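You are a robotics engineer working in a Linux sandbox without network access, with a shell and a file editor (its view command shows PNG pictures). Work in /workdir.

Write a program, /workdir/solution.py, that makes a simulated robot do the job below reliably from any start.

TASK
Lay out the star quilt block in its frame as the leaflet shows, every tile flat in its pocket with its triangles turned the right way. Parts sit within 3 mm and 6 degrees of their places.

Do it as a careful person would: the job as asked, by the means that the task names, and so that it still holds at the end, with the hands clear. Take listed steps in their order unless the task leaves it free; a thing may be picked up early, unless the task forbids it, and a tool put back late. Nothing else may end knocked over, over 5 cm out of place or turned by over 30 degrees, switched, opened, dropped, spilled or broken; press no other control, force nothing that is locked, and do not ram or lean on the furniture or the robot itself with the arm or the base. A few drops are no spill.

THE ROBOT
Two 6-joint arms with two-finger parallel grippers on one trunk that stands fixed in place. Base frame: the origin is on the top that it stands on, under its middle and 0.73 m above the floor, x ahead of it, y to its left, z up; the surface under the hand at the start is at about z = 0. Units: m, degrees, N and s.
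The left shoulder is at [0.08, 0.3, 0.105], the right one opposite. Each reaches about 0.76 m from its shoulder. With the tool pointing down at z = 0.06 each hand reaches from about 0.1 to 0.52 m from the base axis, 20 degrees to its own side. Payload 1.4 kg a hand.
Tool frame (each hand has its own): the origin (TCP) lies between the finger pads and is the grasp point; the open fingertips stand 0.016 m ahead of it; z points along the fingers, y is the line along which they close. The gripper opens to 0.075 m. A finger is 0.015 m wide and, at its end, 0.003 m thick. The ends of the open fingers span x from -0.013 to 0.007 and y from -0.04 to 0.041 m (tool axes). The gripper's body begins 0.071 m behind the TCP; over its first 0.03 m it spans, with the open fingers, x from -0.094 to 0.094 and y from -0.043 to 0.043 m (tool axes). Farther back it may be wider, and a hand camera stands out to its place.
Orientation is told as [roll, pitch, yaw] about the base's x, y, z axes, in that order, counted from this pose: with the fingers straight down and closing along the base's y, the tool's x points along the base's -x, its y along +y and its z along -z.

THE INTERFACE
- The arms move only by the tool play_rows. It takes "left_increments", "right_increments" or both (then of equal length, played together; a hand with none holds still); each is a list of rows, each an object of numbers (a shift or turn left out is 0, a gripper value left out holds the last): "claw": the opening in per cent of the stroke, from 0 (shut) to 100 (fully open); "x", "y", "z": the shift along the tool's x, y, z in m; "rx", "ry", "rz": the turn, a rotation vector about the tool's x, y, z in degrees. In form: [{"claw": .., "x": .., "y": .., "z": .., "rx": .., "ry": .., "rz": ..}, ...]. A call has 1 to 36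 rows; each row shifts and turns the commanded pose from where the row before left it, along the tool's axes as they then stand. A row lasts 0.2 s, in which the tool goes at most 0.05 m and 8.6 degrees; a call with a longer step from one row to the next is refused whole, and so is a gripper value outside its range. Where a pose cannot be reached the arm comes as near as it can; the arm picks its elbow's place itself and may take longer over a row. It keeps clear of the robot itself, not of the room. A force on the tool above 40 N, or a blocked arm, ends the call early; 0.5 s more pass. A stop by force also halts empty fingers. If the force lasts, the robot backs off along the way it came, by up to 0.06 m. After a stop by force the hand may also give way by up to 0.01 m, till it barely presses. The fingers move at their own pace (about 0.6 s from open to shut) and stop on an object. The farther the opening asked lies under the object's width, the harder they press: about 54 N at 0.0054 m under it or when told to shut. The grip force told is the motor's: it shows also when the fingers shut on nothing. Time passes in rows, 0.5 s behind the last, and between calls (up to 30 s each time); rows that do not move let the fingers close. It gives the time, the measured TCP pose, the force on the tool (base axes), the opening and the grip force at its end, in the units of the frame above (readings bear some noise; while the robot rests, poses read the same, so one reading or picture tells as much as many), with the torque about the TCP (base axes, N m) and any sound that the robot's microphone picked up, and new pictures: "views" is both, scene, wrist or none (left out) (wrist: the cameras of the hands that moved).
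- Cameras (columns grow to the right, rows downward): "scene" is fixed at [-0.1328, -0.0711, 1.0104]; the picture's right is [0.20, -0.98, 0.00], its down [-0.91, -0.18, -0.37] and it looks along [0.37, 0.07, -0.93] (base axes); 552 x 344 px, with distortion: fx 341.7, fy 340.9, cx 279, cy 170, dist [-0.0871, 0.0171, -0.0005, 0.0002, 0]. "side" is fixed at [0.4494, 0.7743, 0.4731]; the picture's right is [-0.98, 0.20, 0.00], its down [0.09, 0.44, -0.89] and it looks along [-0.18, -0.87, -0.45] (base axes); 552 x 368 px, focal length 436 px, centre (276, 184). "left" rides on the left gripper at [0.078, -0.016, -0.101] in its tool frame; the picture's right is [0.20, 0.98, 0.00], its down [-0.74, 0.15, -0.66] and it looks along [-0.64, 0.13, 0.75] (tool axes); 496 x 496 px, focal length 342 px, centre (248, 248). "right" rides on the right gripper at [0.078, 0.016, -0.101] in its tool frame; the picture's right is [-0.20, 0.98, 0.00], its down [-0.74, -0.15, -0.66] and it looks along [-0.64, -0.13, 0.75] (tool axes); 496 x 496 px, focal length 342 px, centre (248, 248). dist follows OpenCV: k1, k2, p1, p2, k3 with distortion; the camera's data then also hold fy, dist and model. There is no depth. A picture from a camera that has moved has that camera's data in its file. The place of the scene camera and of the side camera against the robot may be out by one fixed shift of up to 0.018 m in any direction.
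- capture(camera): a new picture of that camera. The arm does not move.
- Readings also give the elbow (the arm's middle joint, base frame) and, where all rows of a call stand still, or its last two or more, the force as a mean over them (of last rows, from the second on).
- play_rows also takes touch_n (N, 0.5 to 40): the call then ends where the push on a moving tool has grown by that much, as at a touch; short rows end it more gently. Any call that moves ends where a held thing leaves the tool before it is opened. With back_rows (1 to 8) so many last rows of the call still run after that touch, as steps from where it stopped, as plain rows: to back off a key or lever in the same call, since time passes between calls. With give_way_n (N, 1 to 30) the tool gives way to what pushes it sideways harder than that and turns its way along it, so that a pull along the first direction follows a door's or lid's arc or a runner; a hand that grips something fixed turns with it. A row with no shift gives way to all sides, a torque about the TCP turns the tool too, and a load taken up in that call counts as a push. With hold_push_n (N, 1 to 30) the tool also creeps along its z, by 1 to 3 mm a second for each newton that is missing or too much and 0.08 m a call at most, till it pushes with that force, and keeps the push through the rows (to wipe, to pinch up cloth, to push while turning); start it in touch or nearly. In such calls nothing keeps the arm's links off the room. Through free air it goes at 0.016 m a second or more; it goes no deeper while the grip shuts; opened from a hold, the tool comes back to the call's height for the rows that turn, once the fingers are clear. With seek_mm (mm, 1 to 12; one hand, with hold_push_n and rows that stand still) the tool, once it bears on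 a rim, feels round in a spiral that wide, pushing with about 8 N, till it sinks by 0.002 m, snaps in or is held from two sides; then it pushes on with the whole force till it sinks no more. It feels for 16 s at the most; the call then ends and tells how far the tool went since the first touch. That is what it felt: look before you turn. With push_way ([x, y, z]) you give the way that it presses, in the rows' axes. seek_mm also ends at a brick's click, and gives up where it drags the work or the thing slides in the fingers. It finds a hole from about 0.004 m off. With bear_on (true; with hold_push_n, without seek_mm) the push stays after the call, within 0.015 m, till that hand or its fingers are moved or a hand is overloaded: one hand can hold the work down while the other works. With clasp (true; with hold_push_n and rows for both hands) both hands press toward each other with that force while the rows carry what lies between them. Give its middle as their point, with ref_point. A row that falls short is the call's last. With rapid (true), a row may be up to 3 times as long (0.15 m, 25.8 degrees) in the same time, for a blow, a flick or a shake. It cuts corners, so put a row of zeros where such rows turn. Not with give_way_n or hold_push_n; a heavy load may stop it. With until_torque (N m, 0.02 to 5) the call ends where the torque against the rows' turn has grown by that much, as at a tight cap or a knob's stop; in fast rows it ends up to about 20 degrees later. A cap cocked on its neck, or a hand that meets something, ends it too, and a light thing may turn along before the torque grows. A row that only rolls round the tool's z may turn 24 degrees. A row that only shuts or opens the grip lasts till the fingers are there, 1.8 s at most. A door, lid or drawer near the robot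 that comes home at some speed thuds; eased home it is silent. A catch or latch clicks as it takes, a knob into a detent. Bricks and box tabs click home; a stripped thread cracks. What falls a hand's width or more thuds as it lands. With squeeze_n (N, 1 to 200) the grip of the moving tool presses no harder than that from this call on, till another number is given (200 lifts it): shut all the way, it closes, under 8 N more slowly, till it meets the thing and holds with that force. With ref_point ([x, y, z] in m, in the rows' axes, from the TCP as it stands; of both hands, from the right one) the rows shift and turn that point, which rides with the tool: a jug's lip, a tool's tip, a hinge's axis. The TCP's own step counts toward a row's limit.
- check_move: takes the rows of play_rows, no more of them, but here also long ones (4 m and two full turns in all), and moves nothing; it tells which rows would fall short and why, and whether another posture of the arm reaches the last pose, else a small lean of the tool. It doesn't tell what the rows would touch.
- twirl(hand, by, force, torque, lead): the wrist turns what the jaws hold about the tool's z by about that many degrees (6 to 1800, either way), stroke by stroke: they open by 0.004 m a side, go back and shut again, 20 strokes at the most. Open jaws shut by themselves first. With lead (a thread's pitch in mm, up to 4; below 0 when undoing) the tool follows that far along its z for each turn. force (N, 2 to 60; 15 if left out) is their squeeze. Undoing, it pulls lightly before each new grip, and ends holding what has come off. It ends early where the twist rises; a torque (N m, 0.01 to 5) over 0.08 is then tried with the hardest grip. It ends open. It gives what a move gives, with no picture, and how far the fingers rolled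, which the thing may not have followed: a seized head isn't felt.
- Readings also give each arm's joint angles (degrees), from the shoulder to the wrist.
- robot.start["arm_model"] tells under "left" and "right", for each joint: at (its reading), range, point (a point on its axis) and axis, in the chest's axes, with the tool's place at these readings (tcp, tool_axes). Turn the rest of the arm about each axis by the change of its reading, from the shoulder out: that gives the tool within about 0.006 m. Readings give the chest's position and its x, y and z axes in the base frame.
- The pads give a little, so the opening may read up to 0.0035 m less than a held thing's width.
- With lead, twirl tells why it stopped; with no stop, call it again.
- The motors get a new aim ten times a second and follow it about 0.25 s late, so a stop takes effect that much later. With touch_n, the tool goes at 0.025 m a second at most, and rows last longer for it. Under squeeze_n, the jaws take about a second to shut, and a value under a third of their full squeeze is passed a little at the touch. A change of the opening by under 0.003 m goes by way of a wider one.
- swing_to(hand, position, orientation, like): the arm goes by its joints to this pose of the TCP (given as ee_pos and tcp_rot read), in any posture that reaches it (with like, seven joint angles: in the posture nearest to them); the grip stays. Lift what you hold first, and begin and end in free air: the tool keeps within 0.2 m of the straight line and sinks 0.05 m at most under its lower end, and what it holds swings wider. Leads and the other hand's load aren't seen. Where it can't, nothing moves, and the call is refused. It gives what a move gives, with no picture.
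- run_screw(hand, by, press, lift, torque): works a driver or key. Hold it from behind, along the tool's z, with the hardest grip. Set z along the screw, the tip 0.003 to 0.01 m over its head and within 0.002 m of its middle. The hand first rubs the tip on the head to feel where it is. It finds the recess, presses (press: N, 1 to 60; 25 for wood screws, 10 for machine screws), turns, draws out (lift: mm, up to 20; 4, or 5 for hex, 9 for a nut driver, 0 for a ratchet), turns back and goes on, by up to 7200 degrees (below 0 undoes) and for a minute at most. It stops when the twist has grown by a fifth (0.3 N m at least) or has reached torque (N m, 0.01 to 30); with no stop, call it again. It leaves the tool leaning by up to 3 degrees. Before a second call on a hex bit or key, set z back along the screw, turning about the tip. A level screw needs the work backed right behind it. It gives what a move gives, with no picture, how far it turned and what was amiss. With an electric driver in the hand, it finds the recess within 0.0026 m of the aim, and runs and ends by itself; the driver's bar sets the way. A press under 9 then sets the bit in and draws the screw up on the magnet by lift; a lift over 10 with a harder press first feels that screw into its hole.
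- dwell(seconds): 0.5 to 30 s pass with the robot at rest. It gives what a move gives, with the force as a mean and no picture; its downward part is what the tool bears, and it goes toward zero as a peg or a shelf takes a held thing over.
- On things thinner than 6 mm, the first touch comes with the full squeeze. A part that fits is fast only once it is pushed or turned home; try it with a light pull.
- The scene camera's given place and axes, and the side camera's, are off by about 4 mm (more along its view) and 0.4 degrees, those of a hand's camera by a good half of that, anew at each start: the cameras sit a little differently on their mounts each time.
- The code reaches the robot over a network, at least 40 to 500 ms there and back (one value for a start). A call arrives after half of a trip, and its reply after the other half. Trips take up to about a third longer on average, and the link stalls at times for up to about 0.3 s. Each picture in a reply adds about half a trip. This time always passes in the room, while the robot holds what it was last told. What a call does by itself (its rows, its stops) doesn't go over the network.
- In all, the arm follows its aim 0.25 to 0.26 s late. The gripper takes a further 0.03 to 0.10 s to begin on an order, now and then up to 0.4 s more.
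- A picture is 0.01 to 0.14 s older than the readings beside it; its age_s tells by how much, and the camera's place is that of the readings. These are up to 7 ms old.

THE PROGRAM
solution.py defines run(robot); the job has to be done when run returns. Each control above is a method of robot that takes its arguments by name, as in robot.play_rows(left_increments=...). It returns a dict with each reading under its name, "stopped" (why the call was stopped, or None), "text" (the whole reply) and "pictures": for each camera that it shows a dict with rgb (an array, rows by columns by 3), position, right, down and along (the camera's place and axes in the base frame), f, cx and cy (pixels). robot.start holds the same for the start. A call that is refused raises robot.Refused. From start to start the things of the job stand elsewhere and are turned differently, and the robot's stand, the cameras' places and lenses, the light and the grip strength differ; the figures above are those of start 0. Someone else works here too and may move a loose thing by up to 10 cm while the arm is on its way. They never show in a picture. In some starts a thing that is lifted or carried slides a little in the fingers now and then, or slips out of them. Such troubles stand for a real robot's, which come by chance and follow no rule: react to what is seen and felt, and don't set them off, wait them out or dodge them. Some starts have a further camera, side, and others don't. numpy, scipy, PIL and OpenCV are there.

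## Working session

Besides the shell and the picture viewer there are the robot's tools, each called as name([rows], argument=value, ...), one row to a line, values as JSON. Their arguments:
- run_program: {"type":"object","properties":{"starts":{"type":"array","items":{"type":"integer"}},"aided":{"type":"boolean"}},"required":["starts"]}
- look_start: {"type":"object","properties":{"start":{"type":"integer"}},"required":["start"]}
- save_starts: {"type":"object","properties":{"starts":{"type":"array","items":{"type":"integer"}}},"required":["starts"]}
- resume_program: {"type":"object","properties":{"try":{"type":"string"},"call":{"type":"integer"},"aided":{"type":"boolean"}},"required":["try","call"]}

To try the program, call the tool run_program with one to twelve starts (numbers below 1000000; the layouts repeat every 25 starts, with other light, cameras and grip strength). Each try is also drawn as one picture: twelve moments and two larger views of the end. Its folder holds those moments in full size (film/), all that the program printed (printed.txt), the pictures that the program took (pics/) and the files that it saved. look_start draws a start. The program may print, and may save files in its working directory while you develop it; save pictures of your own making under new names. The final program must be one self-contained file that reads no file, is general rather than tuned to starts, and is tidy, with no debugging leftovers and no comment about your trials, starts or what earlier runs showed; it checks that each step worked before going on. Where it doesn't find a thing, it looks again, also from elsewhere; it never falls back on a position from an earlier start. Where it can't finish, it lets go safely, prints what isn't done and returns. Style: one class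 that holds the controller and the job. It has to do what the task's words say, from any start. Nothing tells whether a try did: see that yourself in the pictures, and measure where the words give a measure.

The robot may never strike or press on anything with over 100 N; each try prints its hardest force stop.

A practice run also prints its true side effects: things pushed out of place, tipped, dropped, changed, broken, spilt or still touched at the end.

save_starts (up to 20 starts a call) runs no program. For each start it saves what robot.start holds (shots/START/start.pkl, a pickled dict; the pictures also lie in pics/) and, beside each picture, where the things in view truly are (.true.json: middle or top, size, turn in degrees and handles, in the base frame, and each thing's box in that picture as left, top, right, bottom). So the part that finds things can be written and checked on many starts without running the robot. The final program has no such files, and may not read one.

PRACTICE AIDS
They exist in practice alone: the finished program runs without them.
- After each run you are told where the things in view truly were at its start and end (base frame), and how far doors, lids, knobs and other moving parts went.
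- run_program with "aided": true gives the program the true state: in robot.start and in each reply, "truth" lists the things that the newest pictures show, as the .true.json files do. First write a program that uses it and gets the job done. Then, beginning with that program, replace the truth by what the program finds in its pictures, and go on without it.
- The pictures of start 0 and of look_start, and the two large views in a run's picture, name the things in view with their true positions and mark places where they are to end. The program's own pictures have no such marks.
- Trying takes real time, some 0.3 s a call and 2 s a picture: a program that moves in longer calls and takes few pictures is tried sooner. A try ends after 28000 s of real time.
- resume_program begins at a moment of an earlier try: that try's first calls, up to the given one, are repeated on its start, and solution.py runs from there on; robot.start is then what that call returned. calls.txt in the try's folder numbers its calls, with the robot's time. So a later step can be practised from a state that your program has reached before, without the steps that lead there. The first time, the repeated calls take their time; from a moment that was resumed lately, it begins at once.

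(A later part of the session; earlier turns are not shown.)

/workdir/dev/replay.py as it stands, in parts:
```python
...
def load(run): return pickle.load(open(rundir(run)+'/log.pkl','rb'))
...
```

run_program(starts=[96,98,99,100,101,102,103,104,105,106,107,108])

```text
start 96: the program ran to its end; ended at 578 s after 544 calls; force stops 0; side effects: none; picture: runs/027_start96/film.png
truly, at the start (base frame, m): blue pinwheel tile middle [0.199, -0.367, 0.021], turned 120.0 degrees; blue pinwheel tile middle [0.302, -0.442, 0.021], turned -180.0 degrees; blue pinwheel tile middle [0.327, -0.523, 0.021], turned -17.0 degrees; blue pinwheel tile middle [0.382, -0.032, 0.021], turned -91.0 degrees; gold point tile middle [0.222, 0.042, 0.021], turned 0.0 degrees; gold point tile middle [0.399, -0.473, 0.021], turned -134.0 degrees; gold point tile middle [0.147, -0.009, 0.016], turned -147.0 degrees; gold point tile middle [0.302, -0.368, 0.021], turned 2.0 degrees; gold point tile middle [0.209, -0.583, 0.01], turned -57.0 degrees; gold point tile middle [0.138, -0.498, 0.01], turned 94.0 degrees; gold point tile middle [0.302, 0.116, 0.021], turned 4.0 degrees; gold point tile middle [0.302, -0.032, 0.021], turned -89.0 degrees; green square tile middle [0.399, 0.071, 0.021], turned -66.0 degrees; green square tile middle [0.382, -0.368, 0.021], turned 177.0 degrees; green square tile middle [0.311, 0.035, 0.021], turned 119.0 degrees; green square tile middle [0.147, 0.094, 0.016], turned -35.0 degrees
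truly, at the end (base frame, m): blue pinwheel tile middle [0.274, -0.225, 0.029], turned -90.0 degrees; blue pinwheel tile middle [0.275, -0.173, 0.029], turned 180.0 degrees; blue pinwheel tile middle [0.329, -0.174, 0.029], turned 90.0 degrees; blue pinwheel tile middle [0.327, -0.227, 0.029], turned 0.0 degrees; gold point tile middle [0.223, -0.172, 0.029], turned 180.0 degrees; gold point tile middle [0.381, -0.175, 0.029], turned -90.0 degrees; gold point tile middle [0.38, -0.227, 0.029], turned 0.0 degrees; gold point tile middle [0.276, -0.121, 0.029], turned -1.0 degrees; gold point tile middle [0.328, -0.12, 0.029], turned 90.0 degrees; gold point tile middle [0.221, -0.225, 0.029], turned 90.0 degrees; gold point tile middle [0.326, -0.278, 0.029], turned 180.0 degrees; gold point tile middle [0.274, -0.278, 0.029], turned -90.0 degrees; green square tile middle [0.222, -0.12, 0.029], turned 179.0 degrees; green square tile middle [0.381, -0.121, 0.029], turned 179.0 degrees; green square tile middle [0.38, -0.279, 0.029], turned -90.0 degrees; green square tile middle [0.222, -0.279, 0.029], turned -90.0 degrees
The star block is laid out.

start 98: the program ran to its end; ended at 599 s after 555 calls; force stops 0; side effects: none; picture: runs/027_start98/film.png
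truly, at the start (base frame, m): blue pinwheel tile middle [0.205, -0.156, 0.021], turned -31.0 degrees; blue pinwheel tile middle [0.302, -0.242, 0.021], turned -180.0 degrees; blue pinwheel tile middle [0.266, -0.411, 0.01], turned 102.0 degrees; blue pinwheel tile middle [0.365, 0.178, 0.021], turned -18.0 degrees; gold point tile middle [0.189, 0.258, 0.021], turned 90.0 degrees; gold point tile middle [0.359, -0.235, 0.021], turned -91.0 degrees; gold point tile middle [0.146, 0.152, 0.01], turned -79.0 degrees; gold point tile middle [0.302, -0.168, 0.021], turned 2.0 degrees; gold point tile middle [0.181, -0.356, 0.018], turned -36.0 degrees; gold point tile middle [0.142, -0.247, 0.01], turned 88.0 degrees; gold point tile middle [0.302, 0.316, 0.021], turned 4.0 degrees; gold point tile middle [0.302, 0.168, 0.021], turned -89.0 degrees; green square tile middle [0.382, 0.242, 0.021], turned -91.0 degrees; green square tile middle [0.396, -0.173, 0.021], turned -103.0 degrees; green square tile middle [0.256, 0.241, 0.021], turned -81.0 degrees; green square tile middle [0.222, 0.316, 0.021], turned -177.0 degrees
truly, at the end (base frame, m): blue pinwheel tile middle [0.328, -0.027, 0.029], turned 0.0 degrees; blue pinwheel tile middle [0.276, -0.027, 0.029], turned -90.0 degrees; blue pinwheel tile middle [0.276, 0.026, 0.029], turned -180.0 degrees; blue pinwheel tile middle [0.329, 0.027, 0.029], turned 90.0 degrees; gold point tile middle [0.275, 0.08, 0.029], turned 0.0 degrees; gold point tile middle [0.223, 0.026, 0.029], turned 180.0 degrees; gold point tile middle [0.275, -0.079, 0.029], turned -90.0 degrees; gold point tile middle [0.381, -0.027, 0.029], turned 0.0 degrees; gold point tile middle [0.222, -0.025, 0.029], turned 90.0 degrees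; gold point tile middle [0.327, -0.079, 0.029], turned -180.0 degrees; gold point tile middle [0.382, 0.025, 0.029], turned -90.0 degrees; gold point tile middle [0.329, 0.079, 0.029], turned 90.0 degrees; green square tile middle [0.381, 0.079, 0.029], turned -90.0 degrees; green square tile middle [0.381, -0.08, 0.029], turned -90.0 degrees; green square tile middle [0.223, 0.079, 0.029], turned -90.0 degrees; green square tile middle [0.222, -0.08, 0.029], turned 90.0 degrees
The star block is laid out.

start 99: the program ran to its end; ended at 578 s after 533 calls; force stops 0; side effects: none; picture: runs/027_start99/film.png
truly, at the start (base frame, m): blue pinwheel tile middle [0.222, -0.368, 0.021], turned -5.0 degrees; blue pinwheel tile middle [0.256, -0.439, 0.021], turned -103.0 degrees; blue pinwheel tile middle [0.271, -0.596, 0.01], turned -55.0 degrees; blue pinwheel tile middle [0.382, -0.032, 0.021], turned -91.0 degrees; gold point tile middle [0.153, 0.01, 0.016], turned 8.0 degrees; gold point tile middle [0.382, -0.467, 0.021], turned -72.0 degrees; gold point tile middle [0.222, -0.032, 0.021], turned -93.0 degrees; gold point tile middle [0.317, -0.362, 0.021], turned -86.0 degrees; gold point tile middle [0.155, -0.586, 0.01], turned -142.0 degrees; gold point tile middle [0.174, -0.438, 0.021], turned 168.0 degrees; gold point tile middle [0.256, 0.121, 0.021], turned -83.0 degrees; gold point tile middle [0.302, -0.032, 0.021], turned -89.0 degrees; green square tile middle [0.382, 0.042, 0.021], turned -91.0 degrees; green square tile middle [0.382, -0.368, 0.021], turned 177.0 degrees; green square tile middle [0.302, 0.042, 0.021], turned -178.0 degrees; green square tile middle [0.145, 0.091, 0.016], turned -132.0 degrees
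truly, at the end (base frame, m): blue pinwheel tile middle [0.276, -0.226, 0.029], turned -90.0 degrees; blue pinwheel tile middle [0.277, -0.173, 0.029], turned 180.0 degrees; blue pinwheel tile middle [0.33, -0.174, 0.029], turned 90.0 degrees; blue pinwheel tile middle [0.33, -0.226, 0.029], turned 0.0 degrees; gold point tile middle [0.276, -0.28, 0.029], turned -90.0 degrees; gold point tile middle [0.383, -0.175, 0.029], turned -90.0 degrees; gold point tile middle [0.225, -0.225, 0.029], turned 90.0 degrees; gold point tile middle [0.331, -0.121, 0.029], turned 90.0 degrees; gold point tile middle [0.383, -0.227, 0.029], turned 0.0 degrees; gold point tile middle [0.278, -0.122, 0.029], turned 0.0 degrees; gold point tile middle [0.225, -0.173, 0.029], turned 180.0 degrees; gold point tile middle [0.329, -0.279, 0.029], turned 180.0 degrees; green square tile middle [0.224, -0.121, 0.029], turned 180.0 degrees; green square tile middle [0.382, -0.28, 0.029], turned 0.0 degrees; green square tile middle [0.383, -0.121, 0.029], turned 180.0 degrees; green square tile middle [0.224, -0.279, 0.029], turned 180.0 degrees
The star block is laid out.

start 100: the program ran to its end; ended at 688 s after 692 calls; force stops 0; side effects: none; picture: runs/027_start100/film.png
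truly, at the start (base frame, m): blue pinwheel tile middle [0.146, -0.163, 0.016], turned -140.0 degrees; blue pinwheel tile middle [0.302, -0.242, 0.021], turned -180.0 degrees; blue pinwheel tile middle [0.291, -0.377, 0.01], turned -32.0 degrees; blue pinwheel tile middle [0.364, 0.166, 0.021], turned 164.0 degrees; gold point tile middle [0.222, 0.242, 0.021], turned 0.0 degrees; gold point tile middle [0.382, -0.242, 0.021], turned 4.0 degrees; gold point tile middle [0.234, 0.152, 0.021], turned -99.0 degrees; gold point tile middle [0.302, -0.168, 0.021], turned 2.0 degrees; gold point tile middle [0.148, -0.294, 0.016], turned 125.0 degrees; gold point tile middle [0.222, -0.242, 0.021], turned -176.0 degrees; gold point tile middle [0.346, 0.326, 0.021], turned -77.0 degrees; gold point tile middle [0.297, 0.15, 0.021], turned -90.0 degrees; green square tile middle [0.477, 0.246, 0.01], turned 3.0 degrees; green square tile middle [0.382, -0.168, 0.021], turned 177.0 degrees; green square tile middle [0.302, 0.242, 0.021], turned -178.0 degrees; green square tile middle [0.222, 0.316, 0.021], turned -177.0 degrees
truly, at the end (base frame, m): blue pinwheel tile middle [0.276, 0.026, 0.029], turned 180.0 degrees; blue pinwheel tile middle [0.275, -0.027, 0.029], turned -90.0 degrees; blue pinwheel tile middle [0.329, -0.027, 0.029], turned 0.0 degrees; blue pinwheel tile middle [0.329, 0.027, 0.029], turned 90.0 degrees; gold point tile middle [0.277, 0.08, 0.029], turned 0.0 degrees; gold point tile middle [0.381, -0.026, 0.029], turned 0.0 degrees; gold point tile middle [0.328, 0.079, 0.029], turned 90.0 degrees; gold point tile middle [0.329, -0.079, 0.029], turned 180.0 degrees; gold point tile middle [0.224, -0.025, 0.029], turned 90.0 degrees; gold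 point tile middle [0.275, -0.079, 0.029], turned -90.0 degrees; gold point tile middle [0.223, 0.027, 0.029], turned 180.0 degrees; gold point tile middle [0.382, 0.027, 0.029], turned -90.0 degrees; green square tile middle [0.381, 0.078, 0.029], turned 0.0 degrees; green square tile middle [0.381, -0.08, 0.029], turned 180.0 degrees; green square tile middle [0.222, -0.079, 0.029], turned -90.0 degrees; green square tile middle [0.223, 0.08, 0.029], turned 90.0 degrees
The star block is laid out.

start 101: the program ran to its end; ended at 588 s after 516 calls; force stops 0; side effects: none; picture: runs/027_start101/film.png
truly, at the start (base frame, m): blue pinwheel tile middle [0.179, -0.36, 0.021], turned -175.0 degrees; blue pinwheel tile middle [0.259, -0.449, 0.021], turned -112.0 degrees; blue pinwheel tile middle [0.354, -0.534, 0.021], turned -146.0 degrees; blue pinwheel tile middle [0.381, 0.012, 0.021], turned -66.0 degrees; gold point tile middle [0.126, 0.048, 0.01], turned 132.0 degrees; gold point tile middle [0.382, -0.442, 0.021], turned 4.0 degrees; gold point tile middle [0.222, -0.032, 0.021], turned -93.0 degrees; gold point tile middle [0.302, -0.368, 0.021], turned 2.0 degrees; gold point tile middle [0.159, -0.566, 0.016], turned 93.0 degrees; gold point tile middle [0.16, -0.441, 0.018], turned -18.0 degrees; gold point tile middle [0.255, 0.139, 0.021], turned -41.0 degrees; gold point tile middle [0.302, -0.032, 0.021], turned -89.0 degrees; green square tile middle [0.392, 0.089, 0.021], turned -24.0 degrees; green square tile middle [0.382, -0.368, 0.021], turned 177.0 degrees; green square tile middle [0.302, 0.042, 0.021], turned -178.0 degrees; green square tile middle [0.163, 0.126, 0.019], turned 63.0 degrees
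truly, at the end (base frame, m): blue pinwheel tile middle [0.328, -0.225, 0.029], turned 0.0 degrees; blue pinwheel tile middle [0.328, -0.173, 0.029], turned 90.0 degrees; blue pinwheel tile middle [0.276, -0.172, 0.029], turned 180.0 degrees; blue pinwheel tile middle [0.276, -0.225, 0.029], turned -90.0 degrees; gold point tile middle [0.382, -0.174, 0.029], turned -90.0 degrees; gold point tile middle [0.382, -0.226, 0.029], turned -1.0 degrees; gold point tile middle [0.276, -0.279, 0.029], turned -90.0 degrees; gold point tile middle [0.224, -0.225, 0.029], turned 90.0 degrees; gold point tile middle [0.224, -0.174, 0.029], turned 180.0 degrees; gold point tile middle [0.328, -0.12, 0.029], turned 90.0 degrees; gold point tile middle [0.275, -0.121, 0.029], turned 0.0 degrees; gold point tile middle [0.327, -0.278, 0.029], turned 180.0 degrees; green square tile middle [0.224, -0.12, 0.029], turned -90.0 degrees; green square tile middle [0.38, -0.278, 0.029], turned -180.0 degrees; green square tile middle [0.222, -0.279, 0.029], turned 90.0 degrees; green square tile middle [0.382, -0.121, 0.029], turned 0.0 degrees
The star block is laid out.

start 102: the program ran to its end; ended at 760 s after 581 calls; force stops 0; side effects: none; picture: runs/027_start102/film.png
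truly, at the start (base frame, m): blue pinwheel tile middle [0.222, -0.268, 0.021], turned -5.0 degrees; blue pinwheel tile middle [0.301, -0.365, 0.021], turned 4.0 degrees; blue pinwheel tile middle [0.246, -0.514, 0.01], turned 168.0 degrees; blue pinwheel tile middle [0.382, 0.068, 0.021], turned -91.0 degrees; gold point tile middle [0.222, 0.142, 0.021], turned 0.0 degrees; gold point tile middle [0.39, -0.416, 0.021], turned -98.0 degrees; gold point tile middle [0.141, 0.051, 0.01], turned 3.0 degrees; gold point tile middle [0.302, -0.268, 0.021], turned 2.0 degrees; gold point tile middle [0.181, -0.506, 0.01], turned -173.0 degrees; gold point tile middle [0.184, -0.413, 0.021], turned -155.0 degrees; gold point tile middle [0.316, 0.207, 0.021], turned -27.0 degrees; gold point tile middle [0.302, 0.068, 0.021], turned -89.0 degrees; green square tile middle [0.382, 0.142, 0.021], turned -91.0 degrees; green square tile middle [0.382, -0.268, 0.021], turned 177.0 degrees; green square tile middle [0.302, 0.142, 0.021], turned -178.0 degrees; green square tile middle [0.222, 0.216, 0.021], turned -177.0 degrees
truly, at the end (base frame, m): blue pinwheel tile middle [0.329, -0.073, 0.029], turned 90.0 degrees; blue pinwheel tile middle [0.328, -0.126, 0.029], turned 0.0 degrees; blue pinwheel tile middle [0.277, -0.073, 0.029], turned -180.0 degrees; blue pinwheel tile middle [0.277, -0.127, 0.029], turned -90.0 degrees; gold point tile middle [0.382, -0.125, 0.029], turned 0.0 degrees; gold point tile middle [0.276, -0.179, 0.029], turned -90.0 degrees; gold point tile middle [0.328, -0.022, 0.029], turned 90.0 degrees; gold point tile middle [0.223, -0.126, 0.029], turned 90.0 degrees; gold point tile middle [0.224, -0.074, 0.029], turned -180.0 degrees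; gold point tile middle [0.33, -0.179, 0.029], turned -180.0 degrees; gold point tile middle [0.275, -0.021, 0.029], turned 0.0 degrees; gold point tile middle [0.382, -0.073, 0.029], turned -90.0 degrees; green square tile middle [0.382, -0.02, 0.029], turned -180.0 degrees; green square tile middle [0.381, -0.179, 0.029], turned -180.0 degrees; green square tile middle [0.224, -0.18, 0.029], turned 90.0 degrees; green square tile middle [0.224, -0.021, 0.029], turned -180.0 degrees
The star block is laid out.

start 103: the program ran to its end; ended at 689 s after 568 calls; force stops 0; side effects: none; picture: runs/027_start103/film.png
truly, at the start (base frame, m): blue pinwheel tile middle [0.144, -0.09, 0.016], turned 127.0 degrees; blue pinwheel tile middle [0.288, -0.131, 0.021], turned -85.0 degrees; blue pinwheel tile middle [0.302, -0.216, 0.021], turned -2.0 degrees; blue pinwheel tile middle [0.39, 0.278, 0.021], turned 54.0 degrees; gold point tile middle [0.195, 0.337, 0.021], turned -144.0 degrees; gold point tile middle [0.372, -0.181, 0.021], turned 86.0 degrees; gold point tile middle [0.222, 0.268, 0.021], turned -93.0 degrees; gold point tile middle [0.302, -0.068, 0.021], turned 2.0 degrees; gold point tile middle [0.26, -0.308, 0.01], turned 55.0 degrees; gold point tile middle [0.149, -0.181, 0.016], turned 123.0 degrees; gold point tile middle [0.335, 0.422, 0.021], turned 101.0 degrees; gold point tile middle [0.302, 0.268, 0.021], turned -89.0 degrees; green square tile middle [0.458, 0.36, 0.01], turned -175.0 degrees; green square tile middle [0.382, -0.068, 0.021], turned 177.0 degrees; green square tile middle [0.302, 0.342, 0.021], turned -178.0 degrees; green square tile middle [0.234, 0.431, 0.021], turned 120.0 degrees
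truly, at the end (base frame, m): blue pinwheel tile middle [0.276, 0.126, 0.029], turned -180.0 degrees; blue pinwheel tile middle [0.275, 0.073, 0.029], turned -90.0 degrees; blue pinwheel tile middle [0.329, 0.073, 0.029], turned 0.0 degrees; blue pinwheel tile middle [0.328, 0.126, 0.029], turned 90.0 degrees; gold point tile middle [0.382, 0.126, 0.029], turned -90.0 degrees; gold point tile middle [0.275, 0.02, 0.029], turned -90.0 degrees; gold point tile middle [0.329, 0.021, 0.029], turned 180.0 degrees; gold point tile middle [0.382, 0.075, 0.029], turned 0.0 degrees; gold point tile middle [0.223, 0.127, 0.029], turned -180.0 degrees; gold point tile middle [0.223, 0.074, 0.029], turned 90.0 degrees; gold point tile middle [0.276, 0.18, 0.029], turned 0.0 degrees; gold point tile middle [0.327, 0.179, 0.029], turned 90.0 degrees; green square tile middle [0.382, 0.179, 0.029], turned 0.0 degrees; green square tile middle [0.382, 0.021, 0.029], turned -180.0 degrees; green square tile middle [0.222, 0.179, 0.029], turned 0.0 degrees; green square tile middle [0.223, 0.02, 0.029], turned -180.0 degrees
The star block is laid out.

start 104: the program ran to its end; ended at 676 s after 538 calls; force stops 0; side effects: none; picture: runs/027_start104/film.png
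truly, at the start (base frame, m): blue pinwheel tile middle [0.222, -0.368, 0.021], turned -5.0 degrees; blue pinwheel tile middle [0.302, -0.442, 0.021], turned -180.0 degrees; blue pinwheel tile middle [0.363, -0.518, 0.021], turned -7.0 degrees; blue pinwheel tile middle [0.382, -0.032, 0.021], turned -91.0 degrees; gold point tile middle [0.222, 0.042, 0.021], turned 0.0 degrees; gold point tile middle [0.382, -0.442, 0.021], turned 4.0 degrees; gold point tile middle [0.132, 0.005, 0.01], turned -130.0 degrees; gold point tile middle [0.302, -0.368, 0.021], turned 2.0 degrees; gold point tile middle [0.199, -0.53, 0.021], turned -131.0 degrees; gold point tile middle [0.174, -0.437, 0.021], turned -93.0 degrees; gold point tile middle [0.302, 0.116, 0.021], turned 4.0 degrees; gold point tile middle [0.302, -0.032, 0.021], turned -89.0 degrees; green square tile middle [0.407, 0.087, 0.021], turned -137.0 degrees; green square tile middle [0.386, -0.356, 0.021], turned 24.0 degrees; green square tile middle [0.302, 0.042, 0.021], turned -178.0 degrees; green square tile middle [0.217, 0.131, 0.021], turned -53.0 degrees
truly, at the end (base frame, m): blue pinwheel tile middle [0.329, -0.174, 0.029], turned 90.0 degrees; blue pinwheel tile middle [0.276, -0.174, 0.029], turned 180.0 degrees; blue pinwheel tile middle [0.328, -0.226, 0.029], turned 0.0 degrees; blue pinwheel tile middle [0.276, -0.225, 0.029], turned -90.0 degrees; gold point tile middle [0.275, -0.12, 0.029], turned 0.0 degrees; gold point tile middle [0.381, -0.226, 0.029], turned 0.0 degrees; gold point tile middle [0.276, -0.279, 0.029], turned -90.0 degrees; gold point tile middle [0.223, -0.225, 0.029], turned 90.0 degrees; gold point tile middle [0.327, -0.278, 0.029], turned 180.0 degrees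; gold point tile middle [0.328, -0.121, 0.029], turned 90.0 degrees; gold point tile middle [0.38, -0.173, 0.029], turned -90.0 degrees; gold point tile middle [0.223, -0.174, 0.029], turned 180.0 degrees; green square tile middle [0.224, -0.12, 0.029], turned 180.0 degrees; green square tile middle [0.382, -0.122, 0.029], turned 180.0 degrees; green square tile middle [0.38, -0.28, 0.029], turned 90.0 degrees; green square tile middle [0.223, -0.279, 0.029], turned -90.0 degrees
The star block is laid out.

start 105: the program ran to its end; ended at 569 s after 533 calls; force stops 0; side effects: none; picture: runs/027_start105/film.png
truly, at the start (base frame, m): blue pinwheel tile middle [0.195, -0.36, 0.021], turned -115.0 degrees; blue pinwheel tile middle [0.302, -0.442, 0.021], turned -180.0 degrees; blue pinwheel tile middle [0.271, -0.531, 0.021], turned -168.0 degrees; blue pinwheel tile middle [0.382, -0.032, 0.021], turned -91.0 degrees; gold point tile middle [0.135, -0.007, 0.01], turned 59.0 degrees; gold point tile middle [0.369, -0.508, 0.021], turned -138.0 degrees; gold point tile middle [0.137, -0.098, 0.01], turned 111.0 degrees; gold point tile middle [0.302, -0.368, 0.021], turned 2.0 degrees; gold point tile middle [0.131, -0.54, 0.01], turned -116.0 degrees; gold point tile middle [0.2, -0.475, 0.021], turned 101.0 degrees; gold point tile middle [0.306, 0.128, 0.021], turned -162.0 degrees; gold point tile middle [0.302, -0.032, 0.021], turned -89.0 degrees; green square tile middle [0.394, 0.033, 0.021], turned 174.0 degrees; green square tile middle [0.382, -0.368, 0.021], turned 177.0 degrees; green square tile middle [0.302, 0.042, 0.021], turned -178.0 degrees; green square tile middle [0.133, 0.069, 0.01], turned 35.0 degrees
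truly, at the end (base frame, m): blue pinwheel tile middle [0.329, -0.226, 0.029], turned 0.0 degrees; blue pinwheel tile middle [0.277, -0.175, 0.029], turned 180.0 degrees; blue pinwheel tile middle [0.328, -0.173, 0.029], turned 90.0 degrees; blue pinwheel tile middle [0.275, -0.227, 0.029], turned -90.0 degrees; gold point tile middle [0.381, -0.227, 0.029], turned 0.0 degrees; gold point tile middle [0.224, -0.173, 0.029], turned 180.0 degrees; gold point tile middle [0.223, -0.225, 0.029], turned 90.0 degrees; gold point tile middle [0.329, -0.121, 0.029], turned 90.0 degrees; gold point tile middle [0.382, -0.175, 0.029], turned -90.0 degrees; gold point tile middle [0.328, -0.28, 0.029], turned 180.0 degrees; gold point tile middle [0.277, -0.12, 0.029], turned 0.0 degrees; gold point tile middle [0.276, -0.279, 0.029], turned -90.0 degrees; green square tile middle [0.382, -0.121, 0.029], turned -180.0 degrees; green square tile middle [0.223, -0.121, 0.029], turned 180.0 degrees; green square tile middle [0.381, -0.279, 0.029], turned -90.0 degrees; green square tile middle [0.223, -0.28, 0.029], turned -90.0 degrees
The star block is laid out.

start 106: the program ran to its end; ended at 812 s after 614 calls; force stops 0; side effects: none; picture: runs/027_start106/film.png
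truly, at the start (base frame, m): blue pinwheel tile middle [0.234, -0.311, 0.021], turned 36.0 degrees; blue pinwheel tile middle [0.302, -0.392, 0.021], turned -180.0 degrees; blue pinwheel tile middle [0.318, -0.565, 0.01], turned -11.0 degrees; blue pinwheel tile middle [0.382, 0.018, 0.021], turned -91.0 degrees; gold point tile middle [0.222, 0.092, 0.021], turned 0.0 degrees; gold point tile middle [0.469, -0.437, 0.01], turned -122.0 degrees; gold point tile middle [0.182, 0.014, 0.021], turned -118.0 degrees; gold point tile middle [0.302, -0.318, 0.021], turned 2.0 degrees; gold point tile middle [0.208, -0.51, 0.017], turned -168.0 degrees; gold point tile middle [0.222, -0.392, 0.021], turned -176.0 degrees; gold point tile middle [0.302, 0.166, 0.021], turned 4.0 degrees; gold point tile middle [0.291, 0.013, 0.021], turned 159.0 degrees; green square tile middle [0.446, 0.096, 0.017], turned 0.0 degrees; green square tile middle [0.382, -0.318, 0.021], turned 177.0 degrees; green square tile middle [0.352, 0.102, 0.021], turned -164.0 degrees; green square tile middle [0.189, 0.166, 0.021], turned -67.0 degrees
truly, at the end (base frame, m): blue pinwheel tile middle [0.33, -0.177, 0.029], turned 0.0 degrees; blue pinwheel tile middle [0.33, -0.123, 0.029], turned 90.0 degrees; blue pinwheel tile middle [0.277, -0.177, 0.029], turned -89.0 degrees; blue pinwheel tile middle [0.276, -0.125, 0.029], turned -180.0 degrees; gold point tile middle [0.382, -0.177, 0.029], turned 0.0 degrees; gold point tile middle [0.224, -0.125, 0.029], turned -180.0 degrees; gold point tile middle [0.329, -0.23, 0.029], turned -180.0 degrees; gold point tile middle [0.224, -0.176, 0.029], turned 90.0 degrees; gold point tile middle [0.382, -0.125, 0.029], turned -90.0 degrees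; gold point tile middle [0.276, -0.23, 0.029], turned -90.0 degrees; gold point tile middle [0.276, -0.072, 0.029], turned -1.0 degrees; gold point tile middle [0.33, -0.072, 0.029], turned 90.0 degrees; green square tile middle [0.383, -0.229, 0.029], turned 90.0 degrees; green square tile middle [0.225, -0.231, 0.029], turned 90.0 degrees; green square tile middle [0.382, -0.071, 0.029], turned -179.0 degrees; green square tile middle [0.224, -0.071, 0.029], turned -90.0 degrees
The star block is laid out.

start 107: the program ran to its end; ended at 595 s after 556 calls; force stops 0; side effects: none; picture: runs/027_start107/film.png
truly, at the start (base frame, m): blue pinwheel tile middle [0.226, -0.381, 0.021], turned -32.0 degrees; blue pinwheel tile middle [0.302, -0.442, 0.021], turned -180.0 degrees; blue pinwheel tile middle [0.329, -0.558, 0.017], turned -10.0 degrees; blue pinwheel tile middle [0.373, -0.037, 0.021], turned 131.0 degrees; gold point tile middle [0.134, 0.01, 0.01], turned -39.0 degrees; gold point tile middle [0.403, -0.459, 0.021], turned 39.0 degrees; gold point tile middle [0.222, -0.032, 0.021], turned -93.0 degrees; gold point tile middle [0.302, -0.368, 0.021], turned 2.0 degrees; gold point tile middle [0.177, -0.588, 0.01], turned 42.0 degrees; gold point tile middle [0.143, -0.443, 0.016], turned -53.0 degrees; gold point tile middle [0.302, 0.116, 0.021], turned 4.0 degrees; gold point tile middle [0.302, -0.032, 0.021], turned -89.0 degrees; green square tile middle [0.391, 0.056, 0.021], turned -154.0 degrees; green square tile middle [0.372, -0.356, 0.021], turned 53.0 degrees; green square tile middle [0.292, 0.028, 0.021], turned 177.0 degrees; green square tile middle [0.191, 0.085, 0.021], turned -45.0 degrees
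truly, at the end (base frame, m): blue pinwheel tile middle [0.276, -0.227, 0.029], turned -89.0 degrees; blue pinwheel tile middle [0.275, -0.173, 0.029], turned -180.0 degrees; blue pinwheel tile middle [0.329, -0.175, 0.029], turned 90.0 degrees; blue pinwheel tile middle [0.328, -0.226, 0.029], turned 0.0 degrees; gold point tile middle [0.275, -0.121, 0.029], turned 0.0 degrees; gold point tile middle [0.381, -0.227, 0.029], turned 0.0 degrees; gold point tile middle [0.224, -0.175, 0.029], turned -180.0 degrees; gold point tile middle [0.327, -0.121, 0.029], turned 90.0 degrees; gold point tile middle [0.224, -0.226, 0.029], turned 90.0 degrees; gold point tile middle [0.275, -0.279, 0.029], turned -90.0 degrees; gold point tile middle [0.38, -0.173, 0.029], turned -90.0 degrees; gold point tile middle [0.328, -0.278, 0.029], turned -180.0 degrees; green square tile middle [0.223, -0.121, 0.029], turned 180.0 degrees; green square tile middle [0.224, -0.28, 0.029], turned -180.0 degrees; green square tile middle [0.382, -0.122, 0.029], turned -90.0 degrees; green square tile middle [0.382, -0.28, 0.029], turned 90.0 degrees
The star block is laid out.

start 108: the program ran to its end; ended at 547 s after 533 calls; force stops 0; side effects: none; picture: runs/027_start108/film.png
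truly, at the start (base frame, m): blue pinwheel tile middle [0.222, -0.068, 0.021], turned -5.0 degrees; blue pinwheel tile middle [0.319, -0.201, 0.021], turned 134.0 degrees; blue pinwheel tile middle [0.317, -0.299, 0.01], turned -50.0 degrees; blue pinwheel tile middle [0.382, 0.268, 0.021], turned -91.0 degrees; gold point tile middle [0.222, 0.342, 0.021], turned 0.0 degrees; gold point tile middle [0.457, -0.17, 0.016], turned 52.0 degrees; gold point tile middle [0.222, 0.268, 0.021], turned -93.0 degrees; gold point tile middle [0.302, -0.068, 0.021], turned 2.0 degrees; gold point tile middle [0.2, -0.269, 0.016], turned -112.0 degrees; gold point tile middle [0.222, -0.142, 0.021], turned -176.0 degrees; gold point tile middle [0.284, 0.438, 0.021], turned 169.0 degrees; gold point tile middle [0.302, 0.268, 0.021], turned -89.0 degrees; green square tile middle [0.396, 0.367, 0.021], turned -158.0 degrees; green square tile middle [0.382, -0.068, 0.021], turned 177.0 degrees; green square tile middle [0.302, 0.342, 0.021], turned -178.0 degrees; green square tile middle [0.193, 0.409, 0.021], turned -176.0 degrees
truly, at the end (base frame, m): blue pinwheel tile middle [0.328, 0.126, 0.029], turned 89.0 degrees; blue pinwheel tile middle [0.274, 0.073, 0.029], turned -90.0 degrees; blue pinwheel tile middle [0.327, 0.072, 0.029], turned 0.0 degrees; blue pinwheel tile middle [0.276, 0.125, 0.029], turned 180.0 degrees; gold point tile middle [0.277, 0.179, 0.029], turned 0.0 degrees; gold point tile middle [0.328, 0.02, 0.029], turned 179.0 degrees; gold point tile middle [0.381, 0.125, 0.029], turned -91.0 degrees; gold point tile middle [0.381, 0.073, 0.029], turned 0.0 degrees; gold point tile middle [0.222, 0.073, 0.029], turned 90.0 degrees; gold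 point tile middle [0.275, 0.021, 0.029], turned -90.0 degrees; gold point tile middle [0.328, 0.179, 0.029], turned 90.0 degrees; gold point tile middle [0.223, 0.127, 0.029], turned 180.0 degrees; green square tile middle [0.221, 0.021, 0.029], turned -1.0 degrees; green square tile middle [0.38, 0.019, 0.029], turned 179.0 degrees; green square tile middle [0.382, 0.178, 0.029], turned 180.0 degrees; green square tile middle [0.223, 0.179, 0.029], turned -1.0 degrees
The star block is laid out.
```

```bash
cd /workdir/dev && cat judge.py | head -40; python judge.py <<'EOF'
96 274 -225 -90 275 -173 180 329 -174 90 327 -227 0 223 -172 180 381 -175 -90 380 -227 0 276 -121 -1 328 -120 90 221 -225 90 326 -278 180 274 -278 -90 222 -120 179 381 -121 179 380 -279 -90 222 -279 -90
98 328 -27 0 276 -27 -90 276 26 -180 329 27 90 275 80 0 223 26 180 275 -79 -90 381 -27 0 222 -25 90 327 -79 -180 382 25 -90 329 79 90 381 79 -90 381 -80 -90 223 79 -90 222 -80 90
99 276 -226 -90 277 -173 180 330 -174 90 330 -226 0 276 -280 -90 383 -175 -90 225 -225 90 331 -121 90 383 -227 0 278 -122 0 225 -173 180 329 -279 180 224 -121 180 382 -280 0 383 -121 180 224 -279 180
100 276 26 180 275 -27 -90 329 -27 0 329 27 90 277 80 0 381 -26 0 328 79 90 329 -79 180 224 -25 90 275 -79 -90 223 27 180 382 27 -90 381 78 0 381 -80 180 222 -79 -90 223 80 90
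101 328 -225 0 328 -173 90 276 -172 180 276 -225 -90 382 -174 -90 382 -226 -1 276 -279 -90 224 -225 90 224 -174 180 328 -120 90 275 -121 0 327 -278 180 224 -120 -90 380 -278 -180 222 -279 90 382 -121 0
102 329 -73 90 328 -126 0 277 -73 -180 277 -127 -90 382 -125 0 276 -179 -90 328 -22 90 223 -126 90 224 -74 -180 330 -179 -180 275 -21 0 382 -73 -90 382 -20 -180 381 -179 -180 224 -180 90 224 -21 -180
103 276 126 -180 275 73 -90 329 73 0 328 126 90 382 126 -90 275 20 -90 329 21 180 382 75 0 223 127 -180 223 74 90 276 180 0 327 179 90 382 179 0 382 21 -180 222 179 0 223 20 -180
104 329 -174 90 276 -174 180 328 -226 0 276 -225 -90 275 -120 0 381 -226 0 276 -279 -90 223 -225 90 327 -278 180 328 -121 90 380 -173 -90 223 -174 180 224 -120 180 382 -122 180 380 -280 90 223 -279 -90
105 329 -226 0 277 -175 180 328 -173 90 275 -227 -90 381 -227 0 224 -173 180 223 -225 90 329 -121 90 382 -175 -90 328 -280 180 277 -120 0 276 -279 -90 382 -121 -180 223 -121 180 381 -279 -90 223 -280 -90
106 330 -177 0 330 -123 90 277 -177 -89 276 -125 -180 382 -177 0 224 -125 -180 329 -230 -180 224 -176 90 382 -125 -90 276 -230 -90 276 -72 -1 330 -72 90 383 -229 90 225 -231 90 382 -71 -179 224 -71 -90
107 276 -227 -89 275 -173 -180 329 -175 90 328 -226 0 275 -121 0 381 -227 0 224 -175 -180 327 -121 90 224 -226 90 275 -279 -90 380 -173 -90 328 -278 -180 223 -121 180 224 -280 -180 382 -122 -90 382 -280 90
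108 328 126 89 274 73 -90 327 72 0 276 125 180 277 179 0 328 20 179 381 125 -91 381 73 0 222 73 90 275 21 -90 328 179 90 223 127 180 221 21 -1 380 19 179 382 178 180 223 179 -1
EOF
```

```text
"""judge.py < lines 'start x y yaw x y yaw ...' (mm, deg; blue, gold, green in the reply's order)."""
import sys,pickle,numpy as np
FY=pickle.load(open('/workdir/dev/fy.pkl','rb'))
WANT={(1,1):('b',90),(1,-1):('b',0),(-1,1):('b',180),(-1,-1):('b',-90),(3,1):('o',-90),(3,-1):('o',0),(1,3):('o',90),(1,-3):('o',180),(-1,3):('o',0),(-1,-3):('o',-90),(-3,1):('o',180),(-3,-1):('o',90)}
for l in sys.stdin:
    v=list(map(float,l.split()))
    if not v: continue
    s=int(v[0]); A=np.array(v[1:]).reshape(16,3); P=A[:,:2]-[302,FY[s%25]*1000]
    K=(np.round((P-26.25)/52.5)*2+1).astype(int); off=P-K*26.25; ok=len({tuple(k) for k in K})==16; dy=[]
    for c,k,y in zip('bbbboooooooogggg',K,A[:,2]):
        w=WANT.get(tuple(k),('g',0)); ok&=w[0]==c; per=90 if c=='g' else 360; dy.append(abs((y-w[1]+per/2)%per-per/2))
    print(s,'pattern',ok,'worst turn %.0f'%max(dy),'frame creep',off.mean(0).round(1),'worst in pocket %.1f'%np.hypot(*(off-off.mean(0)).T).max(),'worst vs first stand %.1f'%np.hypot(*off.T).max())
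96 pattern True worst turn 1 frame creep [-0.8  0.4] worst in pocket 1.9 worst vs first stand 2.6
98 pattern True worst turn 0 frame creep [-0.1 -0.2] worst in pocket 1.8 worst vs first stand 1.8
99 pattern True worst turn 0 frame creep [ 1.5 -0.1] worst in pocket 1.7 worst vs first stand 2.8
100 pattern True worst turn 0 frame creep [0.2 0.1] worst in pocket 1.5 worst vs first stand 1.8
101 pattern True worst turn 1 frame creep [0.1 0.6] worst in pocket 1.6 worst vs first stand 1.8
102 pattern True worst turn 0 frame creep [0.6 0.1] worst in pocket 1.4 worst vs first stand 1.8
103 pattern True worst turn 0 frame creep [ 0.1 -0.1] worst in pocket 1.7 worst vs first stand 1.8
104 pattern True worst turn 0 frame creep [-0.1  0.2] worst in pocket 1.7 worst vs first stand 1.5
105 pattern True worst turn 0 frame creep [ 0.4 -0.1] worst in pocket 1.6 worst vs first stand 1.8
106 pattern True worst turn 1 frame creep [ 1.1 -0.7] worst in pocket 1.7 worst vs first stand 2.9
107 pattern True worst turn 1 frame creep [ 0.1 -0.2] worst in pocket 1.6 worst vs first stand 1.8
108 pattern True worst turn 1 frame creep [-0.4 -0.6] worst in pocket 1.9 worst vs first stand 2.4
```

View /workdir/runs/027_start96/film.png

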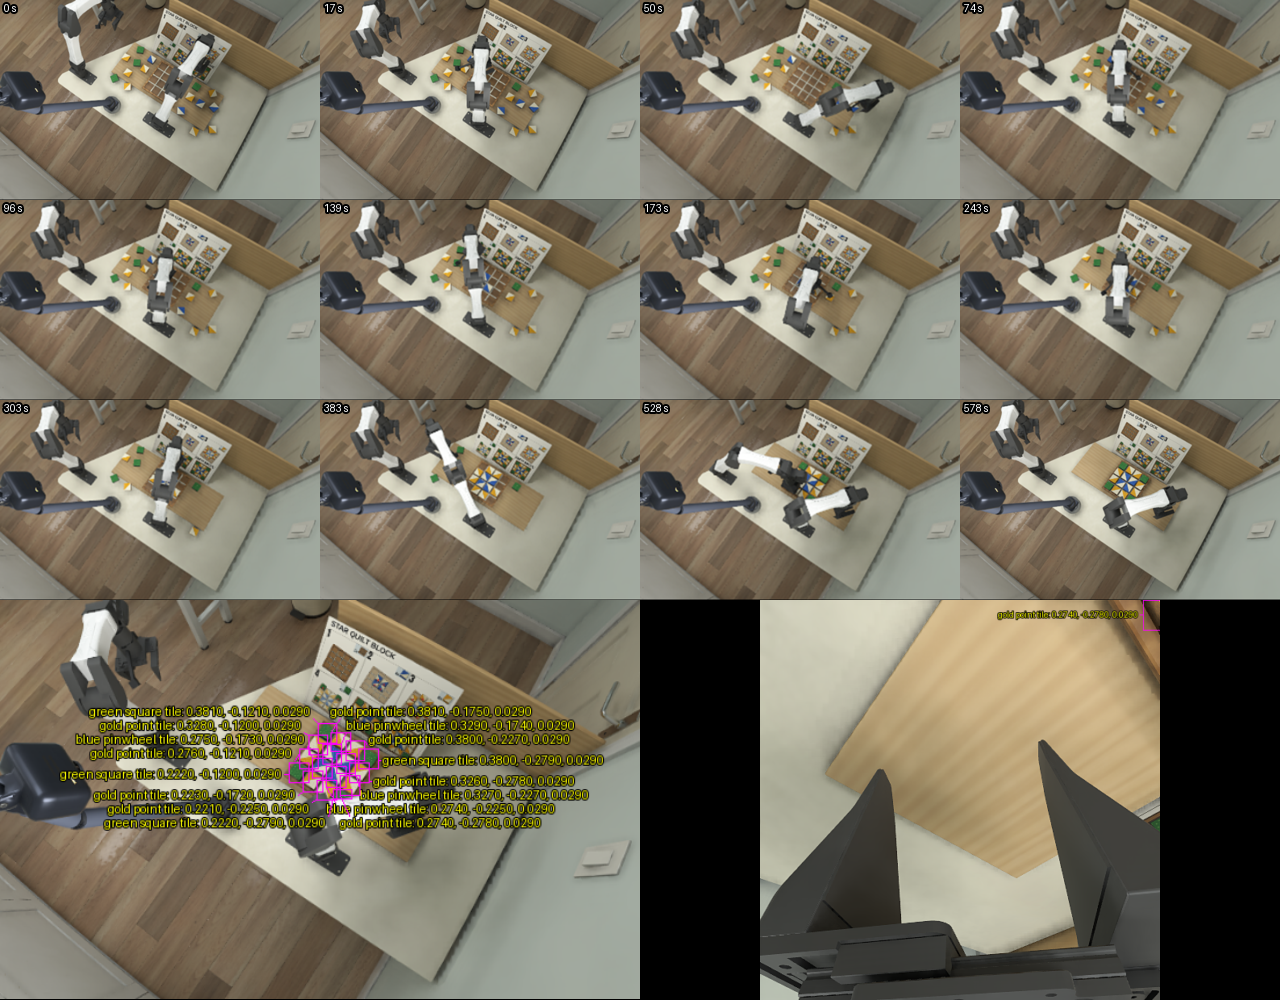

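```bash
cd /workdir/dev && cat > story.py <<'EOF'
"""story.py RUN... : from the hand pictures of an unlogged run, the sequence of pictures with a tile in the fingers (colour letter) or none (.)"""
import sys,glob,json,os,numpy as np,cv2
def held(f):
    im=cv2.imread(f).astype(np.float32); p=json.load(open(f[:-4]+'.json')); left='left' in f
    if left: im=im[:,::-1]
    g=im.max(2); dark=lambda x,y:(g[y-3:y+4,x-3:x+4].mean()<105) and np.ptp(im[y-3:y+4,x-3:x+4].mean((0,1)))<14
    if not(dark(195,270) and dark(322,250)): return '.'
    log=np.log(im[150:250,200:290]+8); r,b=log[...,2]-log[...,1],log[...,0]-log[...,1]
    s=dict(o=((-b-0.5*abs(r)>0.6)&(r>0)).mean(),g=(np.minimum(-r,-b)>0.22).mean(),b=((b-r)/2>0.22).mean()); k=max(s,key=s.get)
    return k if s[k]>0.1 else '?'
for run in sys.argv[1:]:
    for d in sorted(glob.glob(f'/workdir/runs/{run}*')):
        fs=sorted([f for f in glob.glob(d+'/pics/*.png') if 'left' in f or 'right' in f],key=lambda f:int(os.path.basename(f).split('_')[0]))
        s=''.join(held(f).upper() if 'left' in f else held(f) for f in fs)
        print(os.path.basename(d),s)
EOF
python story.py 027_
```

```text
027_start100 ..........bbbb....bbbb...bbbb...BBB...OOO....oo...............OOO...o.o...OOO............................GGGG...GGG...ggg....GGG.......
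027_start101 ..................................................................o.........OOO......................GGGG.......
027_start102 ..........bbb...bbbb....bbbb...bbb....oooo...ooo...ooo....ooo...ooo....oooo...ooooo....OOOO....GGGG...ggg...gggg...GG.G......
027_start103 ...........BBB...bbb...bbbbb...BBBB.....O...OOOO...oooo.....ooo.....O.........oooo.........G.....GGGG...ggg...G...G......
027_start104 ..........bbbb...bbb...bbb....bbb....o....ooo.........ooo...oooo................oo...gggg....GGG....g.g...g..........
027_start105 ..........bbbb...bbb.....bbb....bbbb...........ooo...ooo.....o...ooo....oo..................ggg...ggg....ggg...ggg.......
027_start106 ..........bbb....bbbb...bbb...BBB......o.o......................o........o.....OO...o......ggg..........GGG.....GG.......ggg.......
027_start107 ...........bbbb....bbb...bbb...bbb....oooo...oooo....o....ooo.........ooo....ooo...ooo...ggg...ggg...ggg...GGGGGGG.......
027_start108 ..........bbb...BBB...BBB....bb...o.o................................................o...GG....GGG...GGGG.............
027_start96 ............bb...bbb...bbbb....bb...ooo..........oooo...........oo........................g.....gggg...ggg...GGGG.......
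027_start98 ..........bbb...bbb...bbb...BBB.......................o......................................G.G...GG.....ggg.......
027_start99 ...........bbb...bbb....bbbb...bbb...............ooo...ooo....o..................ooooo...gg....g.....ggg...GGG.......
```

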